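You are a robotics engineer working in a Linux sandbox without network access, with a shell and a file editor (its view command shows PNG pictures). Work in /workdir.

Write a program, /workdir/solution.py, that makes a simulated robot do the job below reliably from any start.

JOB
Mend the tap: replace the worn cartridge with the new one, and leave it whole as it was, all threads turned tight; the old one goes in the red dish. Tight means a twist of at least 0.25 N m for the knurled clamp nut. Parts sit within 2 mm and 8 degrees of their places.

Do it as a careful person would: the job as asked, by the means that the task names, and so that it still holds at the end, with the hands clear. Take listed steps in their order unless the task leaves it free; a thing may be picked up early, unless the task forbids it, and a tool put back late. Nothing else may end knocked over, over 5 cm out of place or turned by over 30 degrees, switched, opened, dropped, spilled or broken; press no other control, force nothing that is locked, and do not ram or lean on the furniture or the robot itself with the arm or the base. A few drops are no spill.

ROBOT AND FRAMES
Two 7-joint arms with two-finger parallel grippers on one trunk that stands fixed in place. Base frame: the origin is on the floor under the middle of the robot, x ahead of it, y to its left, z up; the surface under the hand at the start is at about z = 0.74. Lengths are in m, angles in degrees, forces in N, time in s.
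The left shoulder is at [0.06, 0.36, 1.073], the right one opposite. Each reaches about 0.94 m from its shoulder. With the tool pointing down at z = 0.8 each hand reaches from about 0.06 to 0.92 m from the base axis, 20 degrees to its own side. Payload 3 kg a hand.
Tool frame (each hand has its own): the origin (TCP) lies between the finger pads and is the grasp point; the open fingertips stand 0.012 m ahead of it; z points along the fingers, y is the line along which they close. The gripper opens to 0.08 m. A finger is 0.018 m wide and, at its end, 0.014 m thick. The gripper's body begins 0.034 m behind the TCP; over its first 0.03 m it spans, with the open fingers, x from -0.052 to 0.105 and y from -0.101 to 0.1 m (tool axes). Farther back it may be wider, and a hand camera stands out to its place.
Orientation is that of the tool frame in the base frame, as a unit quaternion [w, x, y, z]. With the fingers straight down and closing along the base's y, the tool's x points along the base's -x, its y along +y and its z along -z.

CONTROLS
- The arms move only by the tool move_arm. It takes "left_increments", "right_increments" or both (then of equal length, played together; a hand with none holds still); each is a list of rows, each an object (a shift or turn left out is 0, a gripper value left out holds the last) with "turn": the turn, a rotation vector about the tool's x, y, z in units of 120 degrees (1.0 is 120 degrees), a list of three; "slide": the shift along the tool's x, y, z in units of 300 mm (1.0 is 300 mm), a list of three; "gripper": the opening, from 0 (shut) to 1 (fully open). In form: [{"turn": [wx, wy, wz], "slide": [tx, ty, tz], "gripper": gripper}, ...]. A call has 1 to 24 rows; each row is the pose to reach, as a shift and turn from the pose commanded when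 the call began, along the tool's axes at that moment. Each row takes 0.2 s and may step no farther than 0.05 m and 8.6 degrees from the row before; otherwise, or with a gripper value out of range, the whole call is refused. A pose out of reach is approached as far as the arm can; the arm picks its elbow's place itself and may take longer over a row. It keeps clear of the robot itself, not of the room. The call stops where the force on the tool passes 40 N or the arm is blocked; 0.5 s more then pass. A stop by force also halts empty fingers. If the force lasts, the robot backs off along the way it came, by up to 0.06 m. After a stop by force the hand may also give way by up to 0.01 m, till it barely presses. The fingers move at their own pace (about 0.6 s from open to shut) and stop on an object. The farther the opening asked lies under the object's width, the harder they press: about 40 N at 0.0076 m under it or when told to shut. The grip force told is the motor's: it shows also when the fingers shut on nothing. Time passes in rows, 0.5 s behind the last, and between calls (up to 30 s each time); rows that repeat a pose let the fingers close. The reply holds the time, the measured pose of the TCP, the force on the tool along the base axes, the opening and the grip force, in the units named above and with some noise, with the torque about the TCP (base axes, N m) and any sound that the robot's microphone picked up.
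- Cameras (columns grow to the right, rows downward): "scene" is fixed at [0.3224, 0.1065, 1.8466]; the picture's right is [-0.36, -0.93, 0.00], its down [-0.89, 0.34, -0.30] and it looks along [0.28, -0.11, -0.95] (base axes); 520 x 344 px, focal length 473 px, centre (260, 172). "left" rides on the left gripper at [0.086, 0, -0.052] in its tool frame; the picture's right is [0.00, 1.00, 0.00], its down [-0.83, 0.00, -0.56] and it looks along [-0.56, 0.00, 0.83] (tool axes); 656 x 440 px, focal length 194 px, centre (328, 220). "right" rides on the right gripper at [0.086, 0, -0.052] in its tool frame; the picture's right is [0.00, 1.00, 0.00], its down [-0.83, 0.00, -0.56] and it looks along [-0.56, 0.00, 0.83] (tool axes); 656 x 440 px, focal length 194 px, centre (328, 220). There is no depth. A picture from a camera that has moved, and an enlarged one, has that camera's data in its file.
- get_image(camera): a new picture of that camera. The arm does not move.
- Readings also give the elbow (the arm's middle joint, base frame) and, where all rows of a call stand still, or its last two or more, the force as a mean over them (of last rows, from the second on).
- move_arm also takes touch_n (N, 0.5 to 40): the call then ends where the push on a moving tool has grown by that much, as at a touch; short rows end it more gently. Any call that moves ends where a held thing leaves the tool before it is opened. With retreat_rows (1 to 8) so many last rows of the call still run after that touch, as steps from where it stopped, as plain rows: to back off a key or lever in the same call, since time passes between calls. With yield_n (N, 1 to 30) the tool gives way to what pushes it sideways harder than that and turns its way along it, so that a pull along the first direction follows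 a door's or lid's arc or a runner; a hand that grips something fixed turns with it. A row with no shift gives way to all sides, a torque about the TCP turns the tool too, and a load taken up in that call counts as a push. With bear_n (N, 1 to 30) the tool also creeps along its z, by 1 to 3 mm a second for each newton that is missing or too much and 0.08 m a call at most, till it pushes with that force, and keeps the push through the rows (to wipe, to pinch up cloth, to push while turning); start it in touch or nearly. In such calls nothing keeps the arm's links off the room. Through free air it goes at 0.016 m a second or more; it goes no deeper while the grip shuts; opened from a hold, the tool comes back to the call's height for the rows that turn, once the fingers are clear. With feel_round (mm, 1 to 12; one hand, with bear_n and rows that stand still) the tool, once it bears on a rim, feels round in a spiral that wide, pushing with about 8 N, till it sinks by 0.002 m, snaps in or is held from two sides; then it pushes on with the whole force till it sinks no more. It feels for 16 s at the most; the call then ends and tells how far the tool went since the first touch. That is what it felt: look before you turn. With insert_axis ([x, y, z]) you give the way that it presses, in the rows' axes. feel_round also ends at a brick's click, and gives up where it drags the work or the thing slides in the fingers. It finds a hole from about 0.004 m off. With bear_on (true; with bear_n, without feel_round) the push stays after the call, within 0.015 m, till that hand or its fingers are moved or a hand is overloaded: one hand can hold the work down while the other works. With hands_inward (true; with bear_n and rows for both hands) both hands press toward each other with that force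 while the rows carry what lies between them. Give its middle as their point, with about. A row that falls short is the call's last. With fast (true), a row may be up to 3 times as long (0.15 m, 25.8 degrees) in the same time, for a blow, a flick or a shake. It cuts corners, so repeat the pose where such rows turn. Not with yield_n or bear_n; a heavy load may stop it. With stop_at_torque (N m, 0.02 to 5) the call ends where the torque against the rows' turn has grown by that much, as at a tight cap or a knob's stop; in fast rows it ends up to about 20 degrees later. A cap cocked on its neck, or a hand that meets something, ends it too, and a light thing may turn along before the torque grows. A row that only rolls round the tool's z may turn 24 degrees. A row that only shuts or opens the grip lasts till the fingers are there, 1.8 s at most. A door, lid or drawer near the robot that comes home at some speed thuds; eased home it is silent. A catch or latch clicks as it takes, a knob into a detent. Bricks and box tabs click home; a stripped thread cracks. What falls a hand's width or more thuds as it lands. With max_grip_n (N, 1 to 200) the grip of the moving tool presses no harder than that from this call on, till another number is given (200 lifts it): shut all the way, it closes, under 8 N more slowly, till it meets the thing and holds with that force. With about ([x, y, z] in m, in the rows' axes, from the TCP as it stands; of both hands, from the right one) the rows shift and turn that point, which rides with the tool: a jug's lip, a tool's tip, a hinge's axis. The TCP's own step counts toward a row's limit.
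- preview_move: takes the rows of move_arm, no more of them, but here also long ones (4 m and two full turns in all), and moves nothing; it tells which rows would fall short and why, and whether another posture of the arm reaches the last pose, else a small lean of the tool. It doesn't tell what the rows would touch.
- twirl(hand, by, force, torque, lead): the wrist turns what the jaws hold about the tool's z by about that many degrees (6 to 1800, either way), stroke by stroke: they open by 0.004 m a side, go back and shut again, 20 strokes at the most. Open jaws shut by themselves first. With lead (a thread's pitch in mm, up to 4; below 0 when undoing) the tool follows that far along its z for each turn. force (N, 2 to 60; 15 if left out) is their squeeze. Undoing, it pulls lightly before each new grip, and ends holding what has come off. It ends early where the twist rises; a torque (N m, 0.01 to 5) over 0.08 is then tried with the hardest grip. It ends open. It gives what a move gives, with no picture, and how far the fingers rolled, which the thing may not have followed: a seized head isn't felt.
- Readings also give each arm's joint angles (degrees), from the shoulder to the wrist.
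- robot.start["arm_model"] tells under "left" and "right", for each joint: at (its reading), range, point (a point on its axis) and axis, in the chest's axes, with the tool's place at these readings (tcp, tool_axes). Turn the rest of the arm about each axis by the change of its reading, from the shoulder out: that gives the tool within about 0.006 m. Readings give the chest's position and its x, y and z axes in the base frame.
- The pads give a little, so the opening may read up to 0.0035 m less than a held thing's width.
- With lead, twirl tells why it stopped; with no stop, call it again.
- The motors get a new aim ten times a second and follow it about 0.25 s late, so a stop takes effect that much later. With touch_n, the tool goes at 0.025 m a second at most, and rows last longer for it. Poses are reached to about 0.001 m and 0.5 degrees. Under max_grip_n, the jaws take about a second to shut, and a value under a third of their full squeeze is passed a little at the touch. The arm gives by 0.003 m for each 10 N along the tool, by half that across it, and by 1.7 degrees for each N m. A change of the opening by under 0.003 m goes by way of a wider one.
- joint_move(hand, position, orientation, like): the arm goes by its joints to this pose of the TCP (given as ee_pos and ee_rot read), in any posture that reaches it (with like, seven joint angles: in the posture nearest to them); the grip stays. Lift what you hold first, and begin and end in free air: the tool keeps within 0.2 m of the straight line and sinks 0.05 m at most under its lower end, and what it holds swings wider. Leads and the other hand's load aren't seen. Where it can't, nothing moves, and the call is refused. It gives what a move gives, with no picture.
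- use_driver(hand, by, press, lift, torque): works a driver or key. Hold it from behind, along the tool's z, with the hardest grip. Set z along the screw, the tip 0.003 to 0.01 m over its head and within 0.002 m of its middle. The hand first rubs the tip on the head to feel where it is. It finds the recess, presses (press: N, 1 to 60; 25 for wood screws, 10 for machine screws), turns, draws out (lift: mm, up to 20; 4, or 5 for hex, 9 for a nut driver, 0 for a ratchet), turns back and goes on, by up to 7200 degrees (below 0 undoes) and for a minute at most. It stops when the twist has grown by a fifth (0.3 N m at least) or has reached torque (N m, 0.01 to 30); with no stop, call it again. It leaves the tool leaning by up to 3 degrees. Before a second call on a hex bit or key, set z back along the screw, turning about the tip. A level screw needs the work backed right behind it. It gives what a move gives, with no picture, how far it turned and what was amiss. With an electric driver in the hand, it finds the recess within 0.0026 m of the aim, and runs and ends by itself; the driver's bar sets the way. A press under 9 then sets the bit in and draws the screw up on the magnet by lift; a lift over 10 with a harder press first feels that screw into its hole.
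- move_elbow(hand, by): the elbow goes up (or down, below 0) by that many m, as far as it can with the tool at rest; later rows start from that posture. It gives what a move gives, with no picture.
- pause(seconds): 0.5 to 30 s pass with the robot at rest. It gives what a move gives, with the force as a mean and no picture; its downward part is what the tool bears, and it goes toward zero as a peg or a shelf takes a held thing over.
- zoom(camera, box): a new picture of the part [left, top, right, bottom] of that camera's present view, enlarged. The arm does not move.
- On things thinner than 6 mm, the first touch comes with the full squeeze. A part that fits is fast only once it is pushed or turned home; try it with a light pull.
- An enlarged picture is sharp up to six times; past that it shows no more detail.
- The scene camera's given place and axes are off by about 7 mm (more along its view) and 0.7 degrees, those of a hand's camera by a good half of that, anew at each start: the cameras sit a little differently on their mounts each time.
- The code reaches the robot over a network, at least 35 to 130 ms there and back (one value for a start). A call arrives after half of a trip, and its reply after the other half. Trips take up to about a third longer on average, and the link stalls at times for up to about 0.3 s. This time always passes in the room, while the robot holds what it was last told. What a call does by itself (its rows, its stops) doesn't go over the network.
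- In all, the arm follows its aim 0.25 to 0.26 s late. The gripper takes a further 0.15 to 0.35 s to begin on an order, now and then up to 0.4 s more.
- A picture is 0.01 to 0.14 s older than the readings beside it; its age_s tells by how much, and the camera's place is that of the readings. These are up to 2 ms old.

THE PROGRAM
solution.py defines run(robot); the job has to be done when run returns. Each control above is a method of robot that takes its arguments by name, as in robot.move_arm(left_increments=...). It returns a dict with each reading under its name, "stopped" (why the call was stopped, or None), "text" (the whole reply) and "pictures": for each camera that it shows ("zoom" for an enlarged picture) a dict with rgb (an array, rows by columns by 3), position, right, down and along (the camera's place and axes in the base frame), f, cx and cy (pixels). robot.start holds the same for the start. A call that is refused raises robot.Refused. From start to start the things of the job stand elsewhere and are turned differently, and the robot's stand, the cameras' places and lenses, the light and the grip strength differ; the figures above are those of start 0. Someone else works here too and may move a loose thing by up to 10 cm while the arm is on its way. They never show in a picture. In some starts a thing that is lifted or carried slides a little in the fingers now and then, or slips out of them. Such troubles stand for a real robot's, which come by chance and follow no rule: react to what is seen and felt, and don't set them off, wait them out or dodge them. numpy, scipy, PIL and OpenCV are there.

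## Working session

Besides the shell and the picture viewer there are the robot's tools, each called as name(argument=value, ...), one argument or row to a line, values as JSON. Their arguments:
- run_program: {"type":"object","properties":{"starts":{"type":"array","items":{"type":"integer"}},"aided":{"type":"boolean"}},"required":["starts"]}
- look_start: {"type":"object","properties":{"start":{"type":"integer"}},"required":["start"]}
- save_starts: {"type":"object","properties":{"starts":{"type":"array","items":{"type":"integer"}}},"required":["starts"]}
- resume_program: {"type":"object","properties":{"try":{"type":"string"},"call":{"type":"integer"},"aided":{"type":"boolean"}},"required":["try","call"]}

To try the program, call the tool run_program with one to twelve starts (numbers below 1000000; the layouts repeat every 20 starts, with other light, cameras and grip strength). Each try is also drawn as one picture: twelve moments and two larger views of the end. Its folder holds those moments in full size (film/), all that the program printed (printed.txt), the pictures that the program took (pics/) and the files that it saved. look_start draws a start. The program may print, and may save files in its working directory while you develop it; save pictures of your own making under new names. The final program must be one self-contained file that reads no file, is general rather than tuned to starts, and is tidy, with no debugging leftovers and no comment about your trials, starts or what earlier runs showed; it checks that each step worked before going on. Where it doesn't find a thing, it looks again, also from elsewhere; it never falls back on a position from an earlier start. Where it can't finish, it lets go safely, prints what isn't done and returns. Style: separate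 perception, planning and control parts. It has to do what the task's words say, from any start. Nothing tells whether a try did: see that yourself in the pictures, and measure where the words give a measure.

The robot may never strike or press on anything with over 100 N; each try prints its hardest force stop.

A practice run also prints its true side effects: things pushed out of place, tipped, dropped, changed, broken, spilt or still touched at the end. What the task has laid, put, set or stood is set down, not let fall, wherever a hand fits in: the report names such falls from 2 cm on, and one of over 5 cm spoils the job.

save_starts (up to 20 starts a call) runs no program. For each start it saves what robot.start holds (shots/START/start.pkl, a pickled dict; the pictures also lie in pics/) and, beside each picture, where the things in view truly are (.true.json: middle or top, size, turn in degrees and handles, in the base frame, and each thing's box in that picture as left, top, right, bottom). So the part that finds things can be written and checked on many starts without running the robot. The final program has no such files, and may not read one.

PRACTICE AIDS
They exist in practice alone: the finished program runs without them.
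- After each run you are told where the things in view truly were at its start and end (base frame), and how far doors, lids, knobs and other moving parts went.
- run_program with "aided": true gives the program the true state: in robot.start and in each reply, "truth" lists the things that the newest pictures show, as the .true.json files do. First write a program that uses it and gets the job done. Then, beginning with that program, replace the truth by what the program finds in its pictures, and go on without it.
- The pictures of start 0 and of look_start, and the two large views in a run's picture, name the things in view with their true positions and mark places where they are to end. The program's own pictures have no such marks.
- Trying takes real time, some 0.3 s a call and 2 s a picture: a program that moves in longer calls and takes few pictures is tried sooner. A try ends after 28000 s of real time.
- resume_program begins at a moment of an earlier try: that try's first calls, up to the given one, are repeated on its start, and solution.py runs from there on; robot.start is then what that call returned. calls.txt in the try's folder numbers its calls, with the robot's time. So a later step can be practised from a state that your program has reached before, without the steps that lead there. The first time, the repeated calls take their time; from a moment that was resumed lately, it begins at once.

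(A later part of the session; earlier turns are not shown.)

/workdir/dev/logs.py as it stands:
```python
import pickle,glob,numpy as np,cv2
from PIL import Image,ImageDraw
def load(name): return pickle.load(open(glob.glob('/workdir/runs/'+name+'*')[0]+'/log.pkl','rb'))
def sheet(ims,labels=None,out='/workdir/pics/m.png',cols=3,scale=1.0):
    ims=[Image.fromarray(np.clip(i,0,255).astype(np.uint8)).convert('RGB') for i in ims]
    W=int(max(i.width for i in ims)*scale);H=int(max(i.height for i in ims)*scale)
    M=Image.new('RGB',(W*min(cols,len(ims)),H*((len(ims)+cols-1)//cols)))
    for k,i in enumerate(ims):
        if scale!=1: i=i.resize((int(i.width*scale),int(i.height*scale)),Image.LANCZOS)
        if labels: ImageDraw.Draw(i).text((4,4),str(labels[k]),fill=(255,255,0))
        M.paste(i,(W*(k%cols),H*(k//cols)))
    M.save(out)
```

View /workdir/runs/054_start91/film.png

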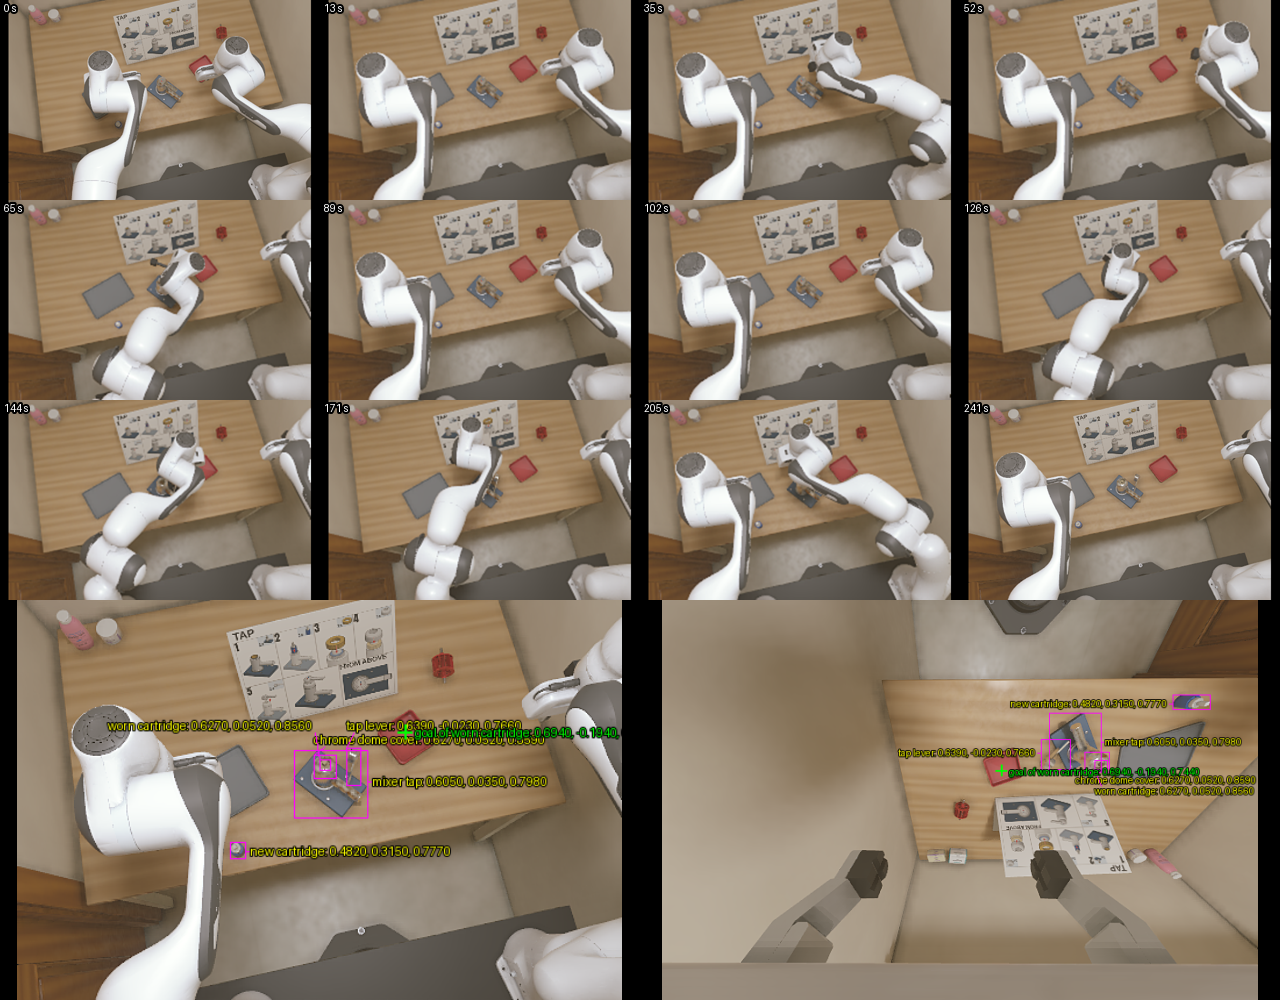

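```bash
cd /workdir && cat src/b_models.py && cat src/e_planning.py
```

```text
# ======================================================================================
# Models: the shapes of the things, as unions of convex solids
# ======================================================================================


class Solid:
    """A convex piece of a model, given by its corners in mm.

    weight tells how much its edges count, and flat that it is a plain surface on which things may lie."""

    def __init__(self, corners, weight=1.0, flat=False):
        self.hull, self.weight, self.flat = ConvexHull(np.asarray(corners, float) * MM), weight, flat
        self.planes = np.unique(self.hull.equations.round(6), axis=0)

    def edges(self):
        """Each edge as its two ends, the normals of the faces that meet in it, and its weight."""
        normals = self.hull.equations[:, :3]
        for i, (corners, neighbours) in enumerate(zip(self.hull.simplices, self.hull.neighbors)):
            for k, j in enumerate(neighbours):
                if j > i and normals[i] @ normals[j] < 0.9999:
                    yield (*self.hull.points[np.delete(corners, k)], normals[i], normals[j], self.weight)

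    def distance(self, points):
        return (points @ self.planes[:, :3].T + self.planes[:, 3]).max(axis=-1)

    def hides(self, points, eye):
        planes = self.planes
        here = points @ planes[:, :3].T + planes[:, 3] + 0.15 * MM
        there = planes[:, :3] @ eye + planes[:, 3] + 0.15 * MM
        crossing = here / (here - there + 1e-12)
        enter = np.where(here > 0, np.where(there > 0, 2, crossing), 0).max(axis=-1)
        leave = np.where((there > 0) & (here <= 0), crossing, 1).min(axis=-1)
        return enter < leave


class Shell:
    """The outer form of a hollow piece: it shows the edges of a solid, but hides and blocks nothing."""

    def __init__(self, corners, weight=1.0):
        self.edges, self.weight = Solid(corners, weight).edges, weight


class Loop:
    """A closed line on a level face that looks up (side 1) or down: a mark or the rim of a hole."""

    def __init__(self, corners, side=1, weight=1.0):
        self.corners, self.normal, self.weight = np.asarray(corners, float) * MM, side * UP, weight

    def edges(self):
        for a, b in zip(self.corners, np.roll(self.corners, 1, axis=0)):
            yield a, b, self.normal, self.normal, self.weight


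def ring(radius, z, at=(0, 0), sides=48, phase=0):
    angles = np.radians(phase + np.arange(sides) * 360 / sides)
    return np.c_[at[0] + radius * np.cos(angles), at[1] + radius * np.sin(angles), np.full(sides, z)]


def turned(*profile, weight=1.0, **form):
    """A solid about the z axis from (radius, height) pairs."""
    return Solid(np.vstack([ring(radius, z, **form) for radius, z in profile]), weight)


def block(xs, ys, zs, **kind):
    return Solid(list(itertools.product(xs, ys, zs)), **kind)


def rounded(xs, ys, zs, radius):
    """The corners of a box with rounded edges."""
    ball = np.vstack([ring(np.cos(a), np.sin(a), sides=16) for a in np.radians(np.arange(-90, 91, 22.5))])
    inner = itertools.product(*((low + radius, high - radius) for low, high in (xs, ys, zs)))
    return np.unique(np.vstack([corner + radius * ball for corner in inner]).round(4), axis=0)


def slanted(corners, height, pitch):
    return apply(frame((0, 0, height), pitch=pitch), corners)


class Model:
    """What shows of a thing: the creases and outlines of its solids, and the loops on them."""

    def __init__(self, *pieces, spacing=1.5 * MM):
        self.pieces = pieces
        self.solids = [piece for piece in pieces if isinstance(piece, Solid)]
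        self.corners = np.vstack([solid.hull.points for solid in self.solids])
        self.middle, self.size = (self.corners.min(axis=0) + self.corners.max(axis=0)) / 2, np.ptp(self.corners, axis=0)
        rows = [np.zeros((0, 15))]
        for a, b, one, other, weight in (edge for piece in pieces if piece.weight for edge in piece.edges()):
            length = np.linalg.norm(b - a)
            count = max(1, round(length / spacing))
            sharp = not 0.86 < one @ other < 0.99995
            rest = np.r_[(b - a) / length, one, other, sharp, length / count, weight]
            rows.append(np.c_[a + np.outer((np.arange(count) + 0.5) / count, b - a), np.tile(rest, (count, 1))])
        rows = np.vstack(rows)
        self.points, self.tangents, self.one, self.other = np.split(rows[:, :12], 4, axis=1)
        self.sharp, self.lengths, self.weights = rows[:, 12] > 0, rows[:, 13], rows[:, 14]

    def skin(self):
        """Points about 5 mm apart along the edges."""
        return self.points[np.unique((self.points / (5 * MM)).round(), axis=0, return_index=True)[1]]

    def distance(self, points):
        return np.min([solid.distance(points) for solid in self.solids], axis=0)

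    def hides(self, points, eye):
        return np.any([solid.hides(points, eye) for solid in self.solids if solid.distance(eye) > 0], axis=0)

    def visible(self, eye):
        """The indices of the edge points that are seen from the eye."""
        rays = eye - self.points
        one, other = (self.one * rays).sum(axis=1) > 0, (self.other * rays).sum(axis=1) > 0
        chosen = np.flatnonzero(np.where(self.sharp, one | other, one != other))
        return chosen[~self.hides(self.points[chosen], eye)]


def pan(length, width, depth):
    """An open flat container with round corners: its outer form, a floor and four walls."""
    x, y = length / 2, width / 2
    form = [ring(radius, z, at=(sx * (x - 12), sy * (y - 12)), sides=24)
            for radius, z in ((11.5, 0), (12.25, depth - 1.5)) for sx in (-1, 1) for sy in (-1, 1)]
    walls = [((8 - x, x - 8), (s * (y - 4), s * (y - 1.5))) for s in (-1, 1)]
    walls += [((s * (x - 4), s * (x - 1.5)), (8 - y, y - 8)) for s in (-1, 1)]
    return Model(Shell(np.vstack(form)), block((5 - x, x - 5), (5 - y, y - 5), (0, 4), weight=0, flat=True),
                 *(block(xs, ys, (0, depth - 0.5), weight=0) for xs, ys in walls), spacing=3 * MM)


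def gripper(opening):
    return gripper_model(round(opening / MM))


@functools.cache
def gripper_model(opening_mm):
    """The hand in the tool frame: pads, fingers, rail, wrist and camera."""
    h = opening_mm / 2
    pads = [(h, 12), (h + 10, 12), (h, -10), (h + 16, -10)]
    links = [(h + 5, -10), (h + 16, -10), (h + 16, -34), (h + 28, -34)]
    fingers = [Solid([(x, side * y, z) for x in (-half, half) for y, z in outline])
               for outline, half in ((pads, 9.5), (links, 11)) for side in (-1, 1)]
    rail = Solid([(s * x, y, z) for s in (-1, 1) for y in (-102, 102) for x, z in ((20, -34), (32, -70), (32, -110))])
    wrist = turned((53, -60), (56, -300), sides=8)
    return Model(*fingers, rail, wrist, block((62, 107), (-20, 20), (-78, -34)), spacing=5 * MM)


@dataclass(frozen=True, eq=False)
class Thing:
    name: str
    model: Model
    period: float  # the turn after which it looks the same; 0 if it is round
    tint: tuple | None  # its colour as against the table's wood, if it has one of its own


@dataclass(frozen=True, eq=False)
class Part(Thing):
    width: float  # across the place where it is gripped
    grip: float  # the height of that place over its foot
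    seat: float  # the height of its foot on the tap, over the table
    draw: float  # how far it rises till it is free of the tap
    falls: tuple  # pitch and roll of the ways it can lie, besides upright
    spots: tuple  # where to take it when it has fallen: a point, the width there, the way across (None if round)


TAP = Thing("tap", Model(
    Solid(rounded((-65, 105), (-55, 55), (0, 18.3), 4.5), flat=True),
    *(turned((4.75, 17), (4.75, 22), at=(x, y), sides=6, phase=30, weight=3) for x in (-45, 45) for y in (-40, 40)),
    turned((35.9, 17), (35.9, 19.5), (31, 25.5), weight=0.5),
    turned((28, 25), (28, 107)),
    turned((20.5, 106), (20.5, 117), weight=0.5),
    Solid(slanted(np.vstack([ring(11.4, z, sides=24) for z in (15, 119)]), 59, 79.5), weight=0.5),
), period=360, tint=(-0.24, -0.36))
DISH = Thing("red dish", pan(120, 120, 22), period=90, tint=(0.48, -0.22))
TRAY = Thing("tray", pan(240, 170, 12), period=180, tint=(-0.14, -0.25))
CARTRIDGE = Model(
    turned((17.5, 0), (17.5, 38), (16.5, 39)),
    turned((12.5, 38), (12.5, 50), (11.4, 51)),
    block((-4.9, 4.9), (-4.9, 4.9), (50, 72.5)),
    *(Loop([(s * x, y, 39) for x, y in ((12.8, -1.5), (17.5, -1.5), (17.5, 1.5), (12.8, 1.5))], weight=3)
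      for s in (-1, 1)))
NEW = Part("new cartridge", CARTRIDGE, period=180, tint=(-0.32, -0.58), width=0.024, grip=0.054, seat=0.080, draw=0.043,
           falls=((0, 90), (45, 90)),
           spots=(*(((0, 0, height), 0.035, None) for height in (0.009, 0.019, 0.03)),
                  ((0, 0, 0.05), 0.024, None), ((0, 0, 0.036), 0.072, (0, 0, 1))))
WORN = replace(NEW, name="worn cartridge", tint=None)
NUT = Part("clamp nut", Model(
    turned((24.5, 0), (24.5, 13), (23.6, 14)),
    Loop(ring(13.1, 14)), Loop(ring(21, 0), side=-1),
), period=0, tint=(0.05, 0.32), width=0.048, grip=0.0145, seat=0.108, draw=0.05,
    falls=((0, 180),), spots=(((0, 0, 0.007), 0.048, None),))
DOME = Part("dome cover", Model(
    turned((28, 0), (28, 16.2), (26.8, 20.6), (23, 24), (13.8, 25.9)),
    Loop(ring(13.5, 25.9)), Loop(ring(26, 0), side=-1),
), period=0, tint=None, width=0.055, grip=0.015, seat=0.107, draw=0.05,
    falls=((0, 180),), spots=(((0, 0, 0.008), 0.055, None),))
LEVER = Part("lever", Model(
    turned((20.9, 0), (20.9, 21.4), (15, 27.2)),
    Solid(slanted(rounded((12, 89.5), (-10, 10), (-4.6, 0), 2.2), 21.9, -8), weight=0.5),
    *(Loop(ring(2.75, 27.2, at=(0, y), sides=24), weight=3) for y in (-5, 5)),
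), period=360, tint=None, width=0.042, grip=0.017, seat=0.134, draw=0.025,
    falls=((-3, 180), (7, 90), (7, -90)),
    spots=(((0, 0, 0.009), 0.042, None), ((0, 0, -0.001), 0.042, None), ((0.08, 0, 0.031), 0.0046, (-0.139, 0, 0.99))))


def grounded(model, pose):
    """The pose shifted so that the model rests on the plane z = 0, with its middle over the origin."""
    corners = apply(pose, model.corners)
    low, high = corners.min(axis=0), corners.max(axis=0)
    return shifted(pose, -np.r_[(low + high)[:2] / 2, low[2]])


def resting_poses(thing, fallen):
    """The ways in which a thing can stand, or lie if it has fallen."""
    for pitch, roll in [(0, 0), *(thing.falls if fallen else ())]:
        period = 360 if abs(roll) == 90 else thing.period
        for yaw in np.arange(0, period or 1, 10):
            yield grounded(thing.model, frame(yaw=yaw, pitch=pitch, roll=roll))


def leaning(part, pose):
    """The pose, and the ways in which the part may lean from it on something."""
    return [pose, *tilted(pose, apply(pose, part.model.middle), (14, 28), 45)]


def levelled(part, pose):
    """How a part would lie if it were laid down flat from this pose."""
    axis = np.cross(UP, pose[:3, 2])
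    turn = -wrap(tilt_of(pose), 90) * axis / max(np.linalg.norm(axis), 1e-9)
    return grounded(part.model, nudged(pose, [0, 0, 0, *turn]))


# ======================================================================================
# Planning: which hand takes a part how, and where it sets it down
# ======================================================================================

SIDES = {"left": 1, "right": -1}
OTHER = {"left": "right", "right": "left"}
ARM_LENGTH = 0.705
WRIST_RANGE = 145
TRAVEL_HEIGHT = 0.225
ROOM = 0.02


def shoulder(side):
    return np.array([0.06, 0.36 * SIDES[side], 1.073])


def easy_yaw(side, position):
    """The hand's yaw at this position with its wrist in the middle of its range."""
    x, y, _ = position - shoulder(side)
    return np.degrees(np.arctan2(y, x)) - 45 * SIDES[side]


def easy_pose(side, position):
    return tool_pose(position, easy_yaw(side, position))


def stretch(side, tool):
    """How much of its length the arm needs to bring its wrist joint to where this pose wants it."""
    x, y, z = apply(inverse(backed(tool, 0.21)), shoulder(side))
    return np.hypot(np.hypot(x, y) - 0.088, z) / ARM_LENGTH


def within_reach(side, tool):
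    """The pose, drawn towards the shoulder as far as is needed."""
    inward = (shoulder(side) - tool[:3, 3]) * [1, 1, 0]
    poses = (shifted(tool, share * inward) for share in np.arange(0, 1, 0.005))
    return next((pose for pose in poses if stretch(side, pose) <= 1), tool)


def strain(side, tool):
    """How awkward the pose is for the arm; infinite where it cannot get there."""
    length = stretch(side, tool)
    wrist = abs(wrap(tool_angles(tool)[0] - easy_yaw(side, tool[:3, 3]))) / WRIST_RANGE
    return np.inf if max(length, wrist) > 1 else length ** 4 + 0.5 * wrist ** 2


def natural_joints(arm, side, tool):
    """The joint angles that reach the pose with the elbow straight up, clear of the walls; None if there are none."""
    home = frame(arm["tcp"])
    home[:3, :3] = np.transpose(arm["tool_axes"])
    goal = shifted(tool, arm["point"][0] - shoulder(side))

    def miss(free):
        pose = home
        for point, axis, turn in reversed([*zip(arm["point"], arm["axis"], np.insert(free, 2, 0) - arm["at"])]):
            pose = swung(pose, point, turn * np.array(axis))
        return difference(pose, goal) / [MM, MM, MM, 0.3, 0.3, 0.3]

    yaw = easy_yaw(side, tool[:3, 3])
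    wrist = np.clip(SIDES[side] * wrap(tool_angles(tool)[0] - yaw), -WRIST_RANGE, WRIST_RANGE) - 45
    guess = [-SIDES[side] * yaw - 45, 15, 110, 0, 60, wrist]
    found = least_squares(miss, guess, bounds=np.delete(arm["range"], 2, axis=0).T + [[4], [-4]], max_nfev=25)
    return np.insert(found.x, 2, 0) if found.cost < 1 else None


def gap_between(model, other, poses):
    """The least gap between a model and another one at any of these poses in the first one's frame."""
    return min(model.distance(np.vstack([apply(pose, other.skin) for pose in poses])).min(),
               other.distance(np.vstack([apply(inverse(pose), model.skin) for pose in poses])).min())


@dataclass(frozen=True, eq=False)
class Grip:
    """A way to take a part, and the pose in which the part can be set down from it."""

    pose: np.ndarray  # the hand in the part's frame
    width: float  # of the part between the fingers
    opening: float  # of the fingers as they come
    rest: np.ndarray

    def passes(self, part):
        """Whether the fingers are clear of the rest of the part as they close."""
        return gap_between(part.model, gripper(self.width + 4 * MM), [self.pose]) > 0


def top_grips(part, leans=(0,)):
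    """Grips from above the part's top, each with its cost."""
    for spin, lean in itertools.product(range(0, 360, 15), leans):
        pose = backed(frame(part.grip * UP, spin, pitch=180 + lean), 4 * MM if lean else 0)
        grip = Grip(pose, part.width, min(part.width + 0.03, 0.08), frame())
        if grip.passes(part):
            yield abs(wrap(spin, 180)) / 90 * {0: 0, 180: 0.3, 360: 1}[part.period] + (3 if lean else 0), grip


def fallen_grips(part, pose):
    """Grips on a part that lies on its side or its head, each with its cost; best if the other hand can take over."""
    floor, rest = apply(pose, part.model.corners)[:, 2].min(), levelled(part, pose)
    for (point, width, across), spin, lean in itertools.product(part.spots, range(0, 360, 15), (0, -25, 25)):
        closing = pose[:3, :3] @ (heading(spin) if across is None else np.multiply(across, 1 - spin / 90))
        if abs(closing[2]) < 0.26 and (across is None or spin % 180 == 0):
            tool = tool_pose(apply(pose, point), np.degrees(np.arctan2(closing[1], closing[0])) - 90)
            tool = at_height(tool @ frame(pitch=lean), max(tool[2, 3], floor + (0.0165 if lean else 0.0145)))
            grip = Grip(inverse(pose) @ tool, width, min(width + 0.018, 0.08), rest)
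            if grip.passes(part):
                passing = min((cost for cost, _ in second_grips(part, grip)), default=6)
                yield 5 * abs(closing[2]) + abs(lean) / 25 + passing, grip


def second_grips(part, held):
    """Grips for the other hand on a part that is held already, with costs for coming close to the first hand."""
    for cost, grip in top_grips(part):
        ways = [inverse(backed(grip.pose, back)) @ backed(held.pose, away)
                for back, away in ((0, 0), (0.025, 0), (0, 0.025))]
        gap = gap_between(gripper(grip.opening), gripper(held.opening), ways)
        if gap > 3 * MM:
            yield cost + 3 * max(0, 1 - gap / 0.015), grip


def clearances(model, poses, points):
    """The gap between the points and each of the model's solids at the worst of these poses, up to ROOM."""
    near = points[flat_distance(points, poses[0][:3, 3]) < 0.2]
    local = np.vstack([apply(inverse(pose), near) for pose in poses])
    return np.array([solid.distance(local).min(initial=ROOM) for solid in model.solids])


def crowding(scene, model, poses, obstacles):
    """The cost of too little room for the model. Clutter is known only by its bounds, so it forbids nothing."""
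    known, unknown = (clearances(model, poses, points) for points in (obstacles, scene.clutter))
    return 6 * np.sum((1 - np.minimum(known, unknown) / ROOM) ** 2) if known.min() > 1.5 * MM else np.inf


def wall_gap(scene, points):
    return np.minimum(points[..., 1] - scene.walls[0], scene.walls[1] - points[..., 1])


def is_alike(tool, other):
    """Whether the fingers are at much the same places in both poses."""
    apart = inverse(other) @ tool
    return np.linalg.norm(apart[:3, 3]) < 0.012 and tilt_of(apart) < 12 and abs(wrap(yaw_of(apart), 180)) < 25


def hand_cost(scene, side, tool, opening, obstacles):
    """The cost of having the open hand come down to this pose."""
    hand = gripper(opening)
    cost, corners = strain(side, tool), apply(tool, hand.corners)
    gap = wall_gap(scene, corners).min()
    if np.isinf(cost) or corners[:, 2].min() < scene.height - MM or gap < 0:
        return np.inf
    cost += 6 * max(0, 1 - gap / 0.06) ** 2 + 4 * sum(is_alike(tool, snag) for snag in scene.snags)
    way = [tool, backed(tool, 0.02), *(shifted(backed(tool, 0.04), rise * UP) for rise in (0, 0.04))]
    return cost + crowding(scene, hand, way, obstacles)


def seatings(scene, part, side, hold):
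    """The hand's poses that put the held part on its seat, each with its cost; a round part is best as it was."""
    for turn in range(0, 360, part.period or 15):
        tool = scene.seat(part) @ frame(yaw=turn) @ inverse(hold)
        yield strain(side, tool) + (0 if part.period else abs(wrap(turn)) / 45), tool


def cheapest(options, what):
    cost, *choice = min(options, key=lambda option: option[0], default=(np.inf,))
    if np.isinf(cost):
        raise Trouble(f"no hand can {what}")
    return choice


def plan_grip(scene, part, sides, onward):
    """The hand and its grip on the part; onward(side, hold) tells whether the hand could go on from there."""
    pose, obstacles = scene.pose(part), scene.obstacles(part)
    if tilt_of(pose) > 45:
        grips = fallen_grips(part, pose)
    elif scene.on_tap(part):
        grips, obstacles = top_grips(part), scene.obstacles(part, TAP, *scene.mounted)
    else:
        grips = top_grips(part, leans=(0, -20, 20))
    options = []
    for (cost, grip), side in itertools.product(grips, sides):
        cost += hand_cost(scene, side, pose @ grip.pose, grip.opening, obstacles)
        if np.isfinite(cost) and clearances(gripper(grip.width), [pose @ grip.pose], obstacles).min() > 1.5 * MM:
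            options.append((cost + (0 if onward(side, inverse(grip.pose)) else 3), side, grip))
    return cheapest(options, f"get hold of the {part.name}")


def plan_seating(scene, part, side, hold):
    return cheapest(seatings(scene, part, side, hold), f"bring the {part.name} to the tap")[0]


def plan_setting(scene, part, side, hold, grip, places):
    """The pose in which to set the held part down at the best of the places, given with their costs."""
    obstacles, options = scene.obstacles(part), []
    for (cost, place), yaw in itertools.product(places, range(0, 360, 20)):
        pose = frame(place, yaw) @ grip.rest
        cost += hand_cost(scene, side, pose @ inverse(hold), grip.opening, obstacles)
        if np.isfinite(cost):
            overhang = not scene.top[tuple(cell_of(apply(pose, part.model.corners)).T)].all()
            options.append((cost + crowding(scene, part.model, [pose], obstacles) + 3 * overhang, pose))
    return cheapest(options, f"set the {part.name} down")[0]


def parking_places(scene, part, sides, near):
    """The best few places on bare table that these hands reach: roomy, and away from tall things, edges and walls."""
    obstacles = np.vstack([scene.obstacles(part), scene.clutter])
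    low, tall = scene.bare.copy(), np.ones_like(scene.bare)
    low[tuple(cell_of(obstacles).T)] = False
    tall[tuple(cell_of(obstacles[obstacles[:, 2] > scene.height + 0.04]).T)] = False
    room, headroom, inland = (ndimage.distance_transform_edt(np.pad(free, 1))[1:-1, 1:-1] * CELL
                              for free in (low, tall, scene.top))
    wants = [(12, 0.08 - room), (6, 0.16 - headroom), (6, 0.13 - inland), (2, 0.25 - inland),
             (8, 0.22 - wall_gap(scene, CELLS)), *((10, flat_distance(CELLS, shoulder(side)) - 0.67) for side in sides)]
    costs = flat_distance(CELLS, near) + sum(weight * np.maximum(lack, 0) for weight, lack in wants)
    costs[room < 0.045] = np.inf
    for _ in range(4):
        best = np.unravel_index(costs.argmin(), costs.shape)
        yield costs[best] * 3, np.r_[CELLS[best], scene.height]
        costs[flat_distance(CELLS, CELLS[best]) < 0.04] = np.inf


def plan_handovers(scene, arms, part, side, hold, held):
    """Poses for the holding hand, leaning towards the other hand above the table, each with the other hand's grip.

    Those that twist the wrists least come first. There are none if the hands would be in each other's way."""
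    middle = np.array([0.52, 0, scene.height + 0.33])
    options, plans = [], []
    for cost, grip in second_grips(part, replace(held, pose=inverse(hold))):
        between = hold @ grip.pose
        lean = (-SIDES[side] * tilt_of(between) / 2, 0)
        for yaw in range(0, 360, 15):
            tool = tool_pose(middle, yaw, lean)
            mirrored = (tool @ between)[:3, 2] @ (tool[:3, 2] * [1, -1, 1])
            options.append((cost + strain(side, tool) + strain(OTHER[side], tool @ between) + 10 * (1 - mirrored),
                            tool, grip))
    for cost, tool, grip in sorted(options, key=lambda option: option[0])[:30]:
        poses = ((side, tool), (OTHER[side], tool @ hold @ grip.pose))
        postures = [natural_joints(arms[arm], arm, pose) for arm, pose in poses]
        if cost < 10 and all(joints is not None for joints in postures):
            plans.append((cost + sum(((joints[6] + 45) / WRIST_RANGE) ** 4 for joints in postures), tool, grip))
    return [(tool, grip) for _, tool, grip in sorted(plans, key=lambda plan: plan[0])]


def plan_route(scene, side, start, goal):
    """The poses that lead up, over the things on the table and to above the goal."""
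    way = np.linspace(start[:3, 3], goal[:3, 3], 12)
    passed = scene.clutter[flat_distance(scene.clutter[:, None], way).min(axis=1) < 0.07]
    height = max(scene.height + TRAVEL_HEIGHT, passed[:, 2].max(initial=0) + 0.07)
    rise = [at_height(start, height)] if start[2, 3] < height - 0.005 else []
    return [within_reach(side, pose) for pose in (*rise, at_height(goal, max(height, goal[2, 3])))]


def calibration_poses(side, tap):
    """Poses that show the tap from all round, some leaning and some off to a side."""
    for turn, lean, ahead, aside in ((-110, 0, 0.04, 0.05), (-50, -24, 0.02, 0), (15, 20, -0.06, 0),
                                     (70, 0, -0.04, -0.05), (125, -22, 0, 0.03)):
        yaw = easy_yaw(side, tap[:3, 3]) + turn
        position = tap[:3, 3] + ahead * heading(yaw) + aside * heading(yaw + 90) + 0.265 * UP
        yield within_reach(side, tool_pose(position, yaw, lean * heading(yaw - 90)[:2]))


def vantages(scene, side, place):
    """Poses that show a place from three sides, past whatever the hand holds."""
    for turn, aside in ((0, 0.08), (110, -0.08), (-110, 0.08)):
        yaw = easy_yaw(side, place) + turn
        position = np.r_[place[:2], scene.height + 0.29] + aside * heading(yaw + 90)
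        position[:2] = np.clip(position[:2], [0.42, scene.walls[0] + 0.16], [np.inf, scene.walls[1] - 0.16])
        yield within_reach(side, tool_pose(position, yaw))


def nearest_side(place):
    return min(SIDES, key=lambda side: flat_distance(place, shoulder(side)))


def lookout(side, turn=0):
    return tool_pose((0.52, 0.25 * SIDES[side], 1.15), turn)


def lookouts(scene, side, place):
    """Hands, poses and areas for a search: round the place if one is given, then everywhere."""
    for pose in vantages(scene, side, place) if place is not None else ():
        yield side, pose, flat_distance(CELLS, place) < 0.25
    for turn, looker in itertools.product((0, 50, -50), (side, OTHER[side])):
        yield looker, lookout(looker, turn), scene.top


def rest_pose(side):
    return tool_pose((0.5, 0.35 * SIDES[side], 1.3), 0)
```

```bash
cd /workdir/dev && cat show.py && python show.py 054_start91 77 89 93 2>&1 | tail -3; cat base.py; cat mkresume.py
```

```text
from base import *
# show.py run call call ... [-raw]
D=loadn(sys.argv[1]); ims=[];lab=[]; raw='-raw' in sys.argv
calls=[]
for a in sys.argv[2:]:
    if a[0]=='-': continue
    calls+=range(int(a.split('-')[0]),int(a.split('-')[-1])+1)
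for e in D['log']:
    if e['call'] in calls:
        v=VN(e); S=scene_of(e)
        ims.append(draw(v,[(THINGS[e['thing']].model,e['pose'],S.others(THINGS[e['thing']]) if e['kind']!='fit_held' else [])]) if 'kind' in e and not raw else v.rgb); lab.append(f"{e['call']} {e.get('kind','')} {e.get('thing','')} {e.get('score',0):.2f}")
n=len(ims); sheet(ims,lab,cols=2 if n<=4 else 3 if n<=9 else 4,scale=1 if n<=6 else .85 if n<=9 else .7)
import os; os.environ["OPENBLAS_NUM_THREADS"]="1"
import sys,time,json; sys.path.insert(0,'/workdir/dev')
from logs import *
np.set_printoptions(precision=3,suppress=True,linewidth=170)
for _f in sorted(glob.glob('/workdir/src/*.py')): exec(compile(open(_f).read(),_f,'exec'))
RUNS=['024_start1','024_start2']+[f'026_start{i}' for i in range(3,9)]
def draw(view,items,k=1):
    im=cv2.resize(view.rgb,None,fx=k,fy=k,interpolation=cv2.INTER_CUBIC).clip(0,255).astype(np.uint8)
    for it in items:
        o=Outline(view,*it)
        for p in o.pixels: 
            q=((p+0.5)*k-0.5).round().astype(int); im[q[1]:q[1]+1+(k>0.9),q[0]:q[0]+1+(k>0.9)]=(0,255,0)
    return im
NAMES={LEVER:'tap lever',DOME:'chrome dome cover',NUT:'knurled clamp nut',WORN:'worn cartridge',NEW:'new cartridge',TAP:'mixer tap',DISH:'red dish',TRAY:'grey parts tray'}
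SHORT=dict(lever=LEVER,dome=DOME,nut=NUT,old=WORN,new=NEW)
def true_pose(T,n):
    t=T[NAMES[n]]; p=np.array(t['centre']); p[2]=t['foot_top_z'][0]
    if n is LEVER: p-=0.0345*heading(t['yaw'])
    if n is TAP: p-=0.0275*heading(t['yaw'])
    return frame(p,t['yaw'])
CAL=pickle.load(open('/workdir/dev/cal.pkl','rb'))
def tool(e):
    T=frame(e['pos']); T[:3,:3]=e['rot']; return T
def V(e,C=np.eye(4)): return View(e['pic'],tool(e),MOUNT@C,[(gripper(e['width']),np.eye(4))])
def start_views(s):
    d=pickle.load(open(f'/workdir/shots/{s}/start.pkl','rb')); T={}
    for f in glob.glob(f'/workdir/shots/{s}/pics/*.true.json'):
        j=json.load(open(f)); j=j if isinstance(j,list) else j.get('things',j)
        for t in j: T[t['name']]=t
    out=[]
    for h in('left','right'):
        w,x,y,z=d[h+'_ee_rot']; P=frame(d[h+'_ee_pos']); P[:3,:3]=Rotation.from_quat([x,y,z,w]).as_matrix()
        out.append(View(d['pictures'][h],P,MOUNT,[(gripper(d[h+'_gripper_width']),np.eye(4))]))
    return out,T
THINGS={t.name:t for t in NAMES}
def loadn(name): return pickle.load(open(glob.glob('/workdir/runs/'+name+'*')[0]+'/log.pkl','rb'))
def VN(e): return View(dict(rgb=cv2.imdecode(e['jpg'],1),f=e['f'],cx=e['c'][0],cy=e['c'][1]),e['tool'],e['mount'],[(gripper(e['width']),np.eye(4))]+([(THINGS[e['held'][0]].model,e['held'][1])] if e['held'] and e.get('kind')!='fit_held' else []))
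def scene_of(e,D=None):
    S=Scene(); S.loose={THINGS[k]:v for k,v in e['loose'].items()}; S.mounted=[THINGS[k] for k in e['mounted']]; S.height=e['height']
    if D: S.top,S.bare,S.clutter=D['top'],D['bare'],D['clutter']
    return S
# mkresume.py RUN CALL "step name start" [lost part]  -> dev/resume.py
from base import *
import base64,zlib
D=loadn(sys.argv[1]); c=int(sys.argv[2]); L=[e for e in D['log'] if e['call']<=c]; e=L[-1]
mounts={s:[x for x in L if x['side']==s][-1]['mount'] for s in SIDES}
arm=pickle.load(open(sorted(glob.glob('/workdir/shots/*/start.pkl'))[0],'rb'))['arm_model']
st=dict(loose=e['loose'],mounted=e['mounted'],height=e['height'],top=D['top'],bare=D['bare'],clutter=D['clutter'].astype(np.float32),mounts=mounts,arm=arm)
blob=base64.b64encode(zlib.compress(pickle.dumps(st))).decode()
open('/workdir/dev/resume.py','w').write(f'''
import base64 as _b, zlib as _z
_ST=_pk.loads(_z.decompress(_b.b64decode("{blob}")))
_steps=Job.steps
def _s(self):
    T={{t.name:t for t in _NAMES}}; S=self.scene
    S.loose={{T[k]:v for k,v in _ST['loose'].items()}}; S.mounted=[T[k] for k in _ST['mounted']]
    S.height,S.top,S.bare,S.clutter=_ST['height'],_ST['top'],_ST['bare'],_ST['clutter'].astype(float)
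    d=S.top.sum(axis=0); S.walls=CELLS[0,d>d.max()/2,1][[0,-1]]
    for s,h in self.hands.items(): h.mount=_ST['mounts'][s]
    for n in {sys.argv[4:]!r}: S.lost[T[n]]=min(self.hands.values(),key=lambda h:h.pose[2,3]).pose[:3,3]; S.forget(T[n])
    return list(itertools.dropwhile(lambda x: not x[0].startswith({sys.argv[3]!r}),_steps(self)))
Job.steps=_s
_run2=run
def run(robot):
    robot.start['arm_model']=_ST['arm']; robot.start['pictures']={{s:robot.get_image(camera=s)['pictures'][s] for s in SIDES}}
    _run2(robot)
''')
print(e['call'],list(e['loose']),e['mounted'],len(blob))
```

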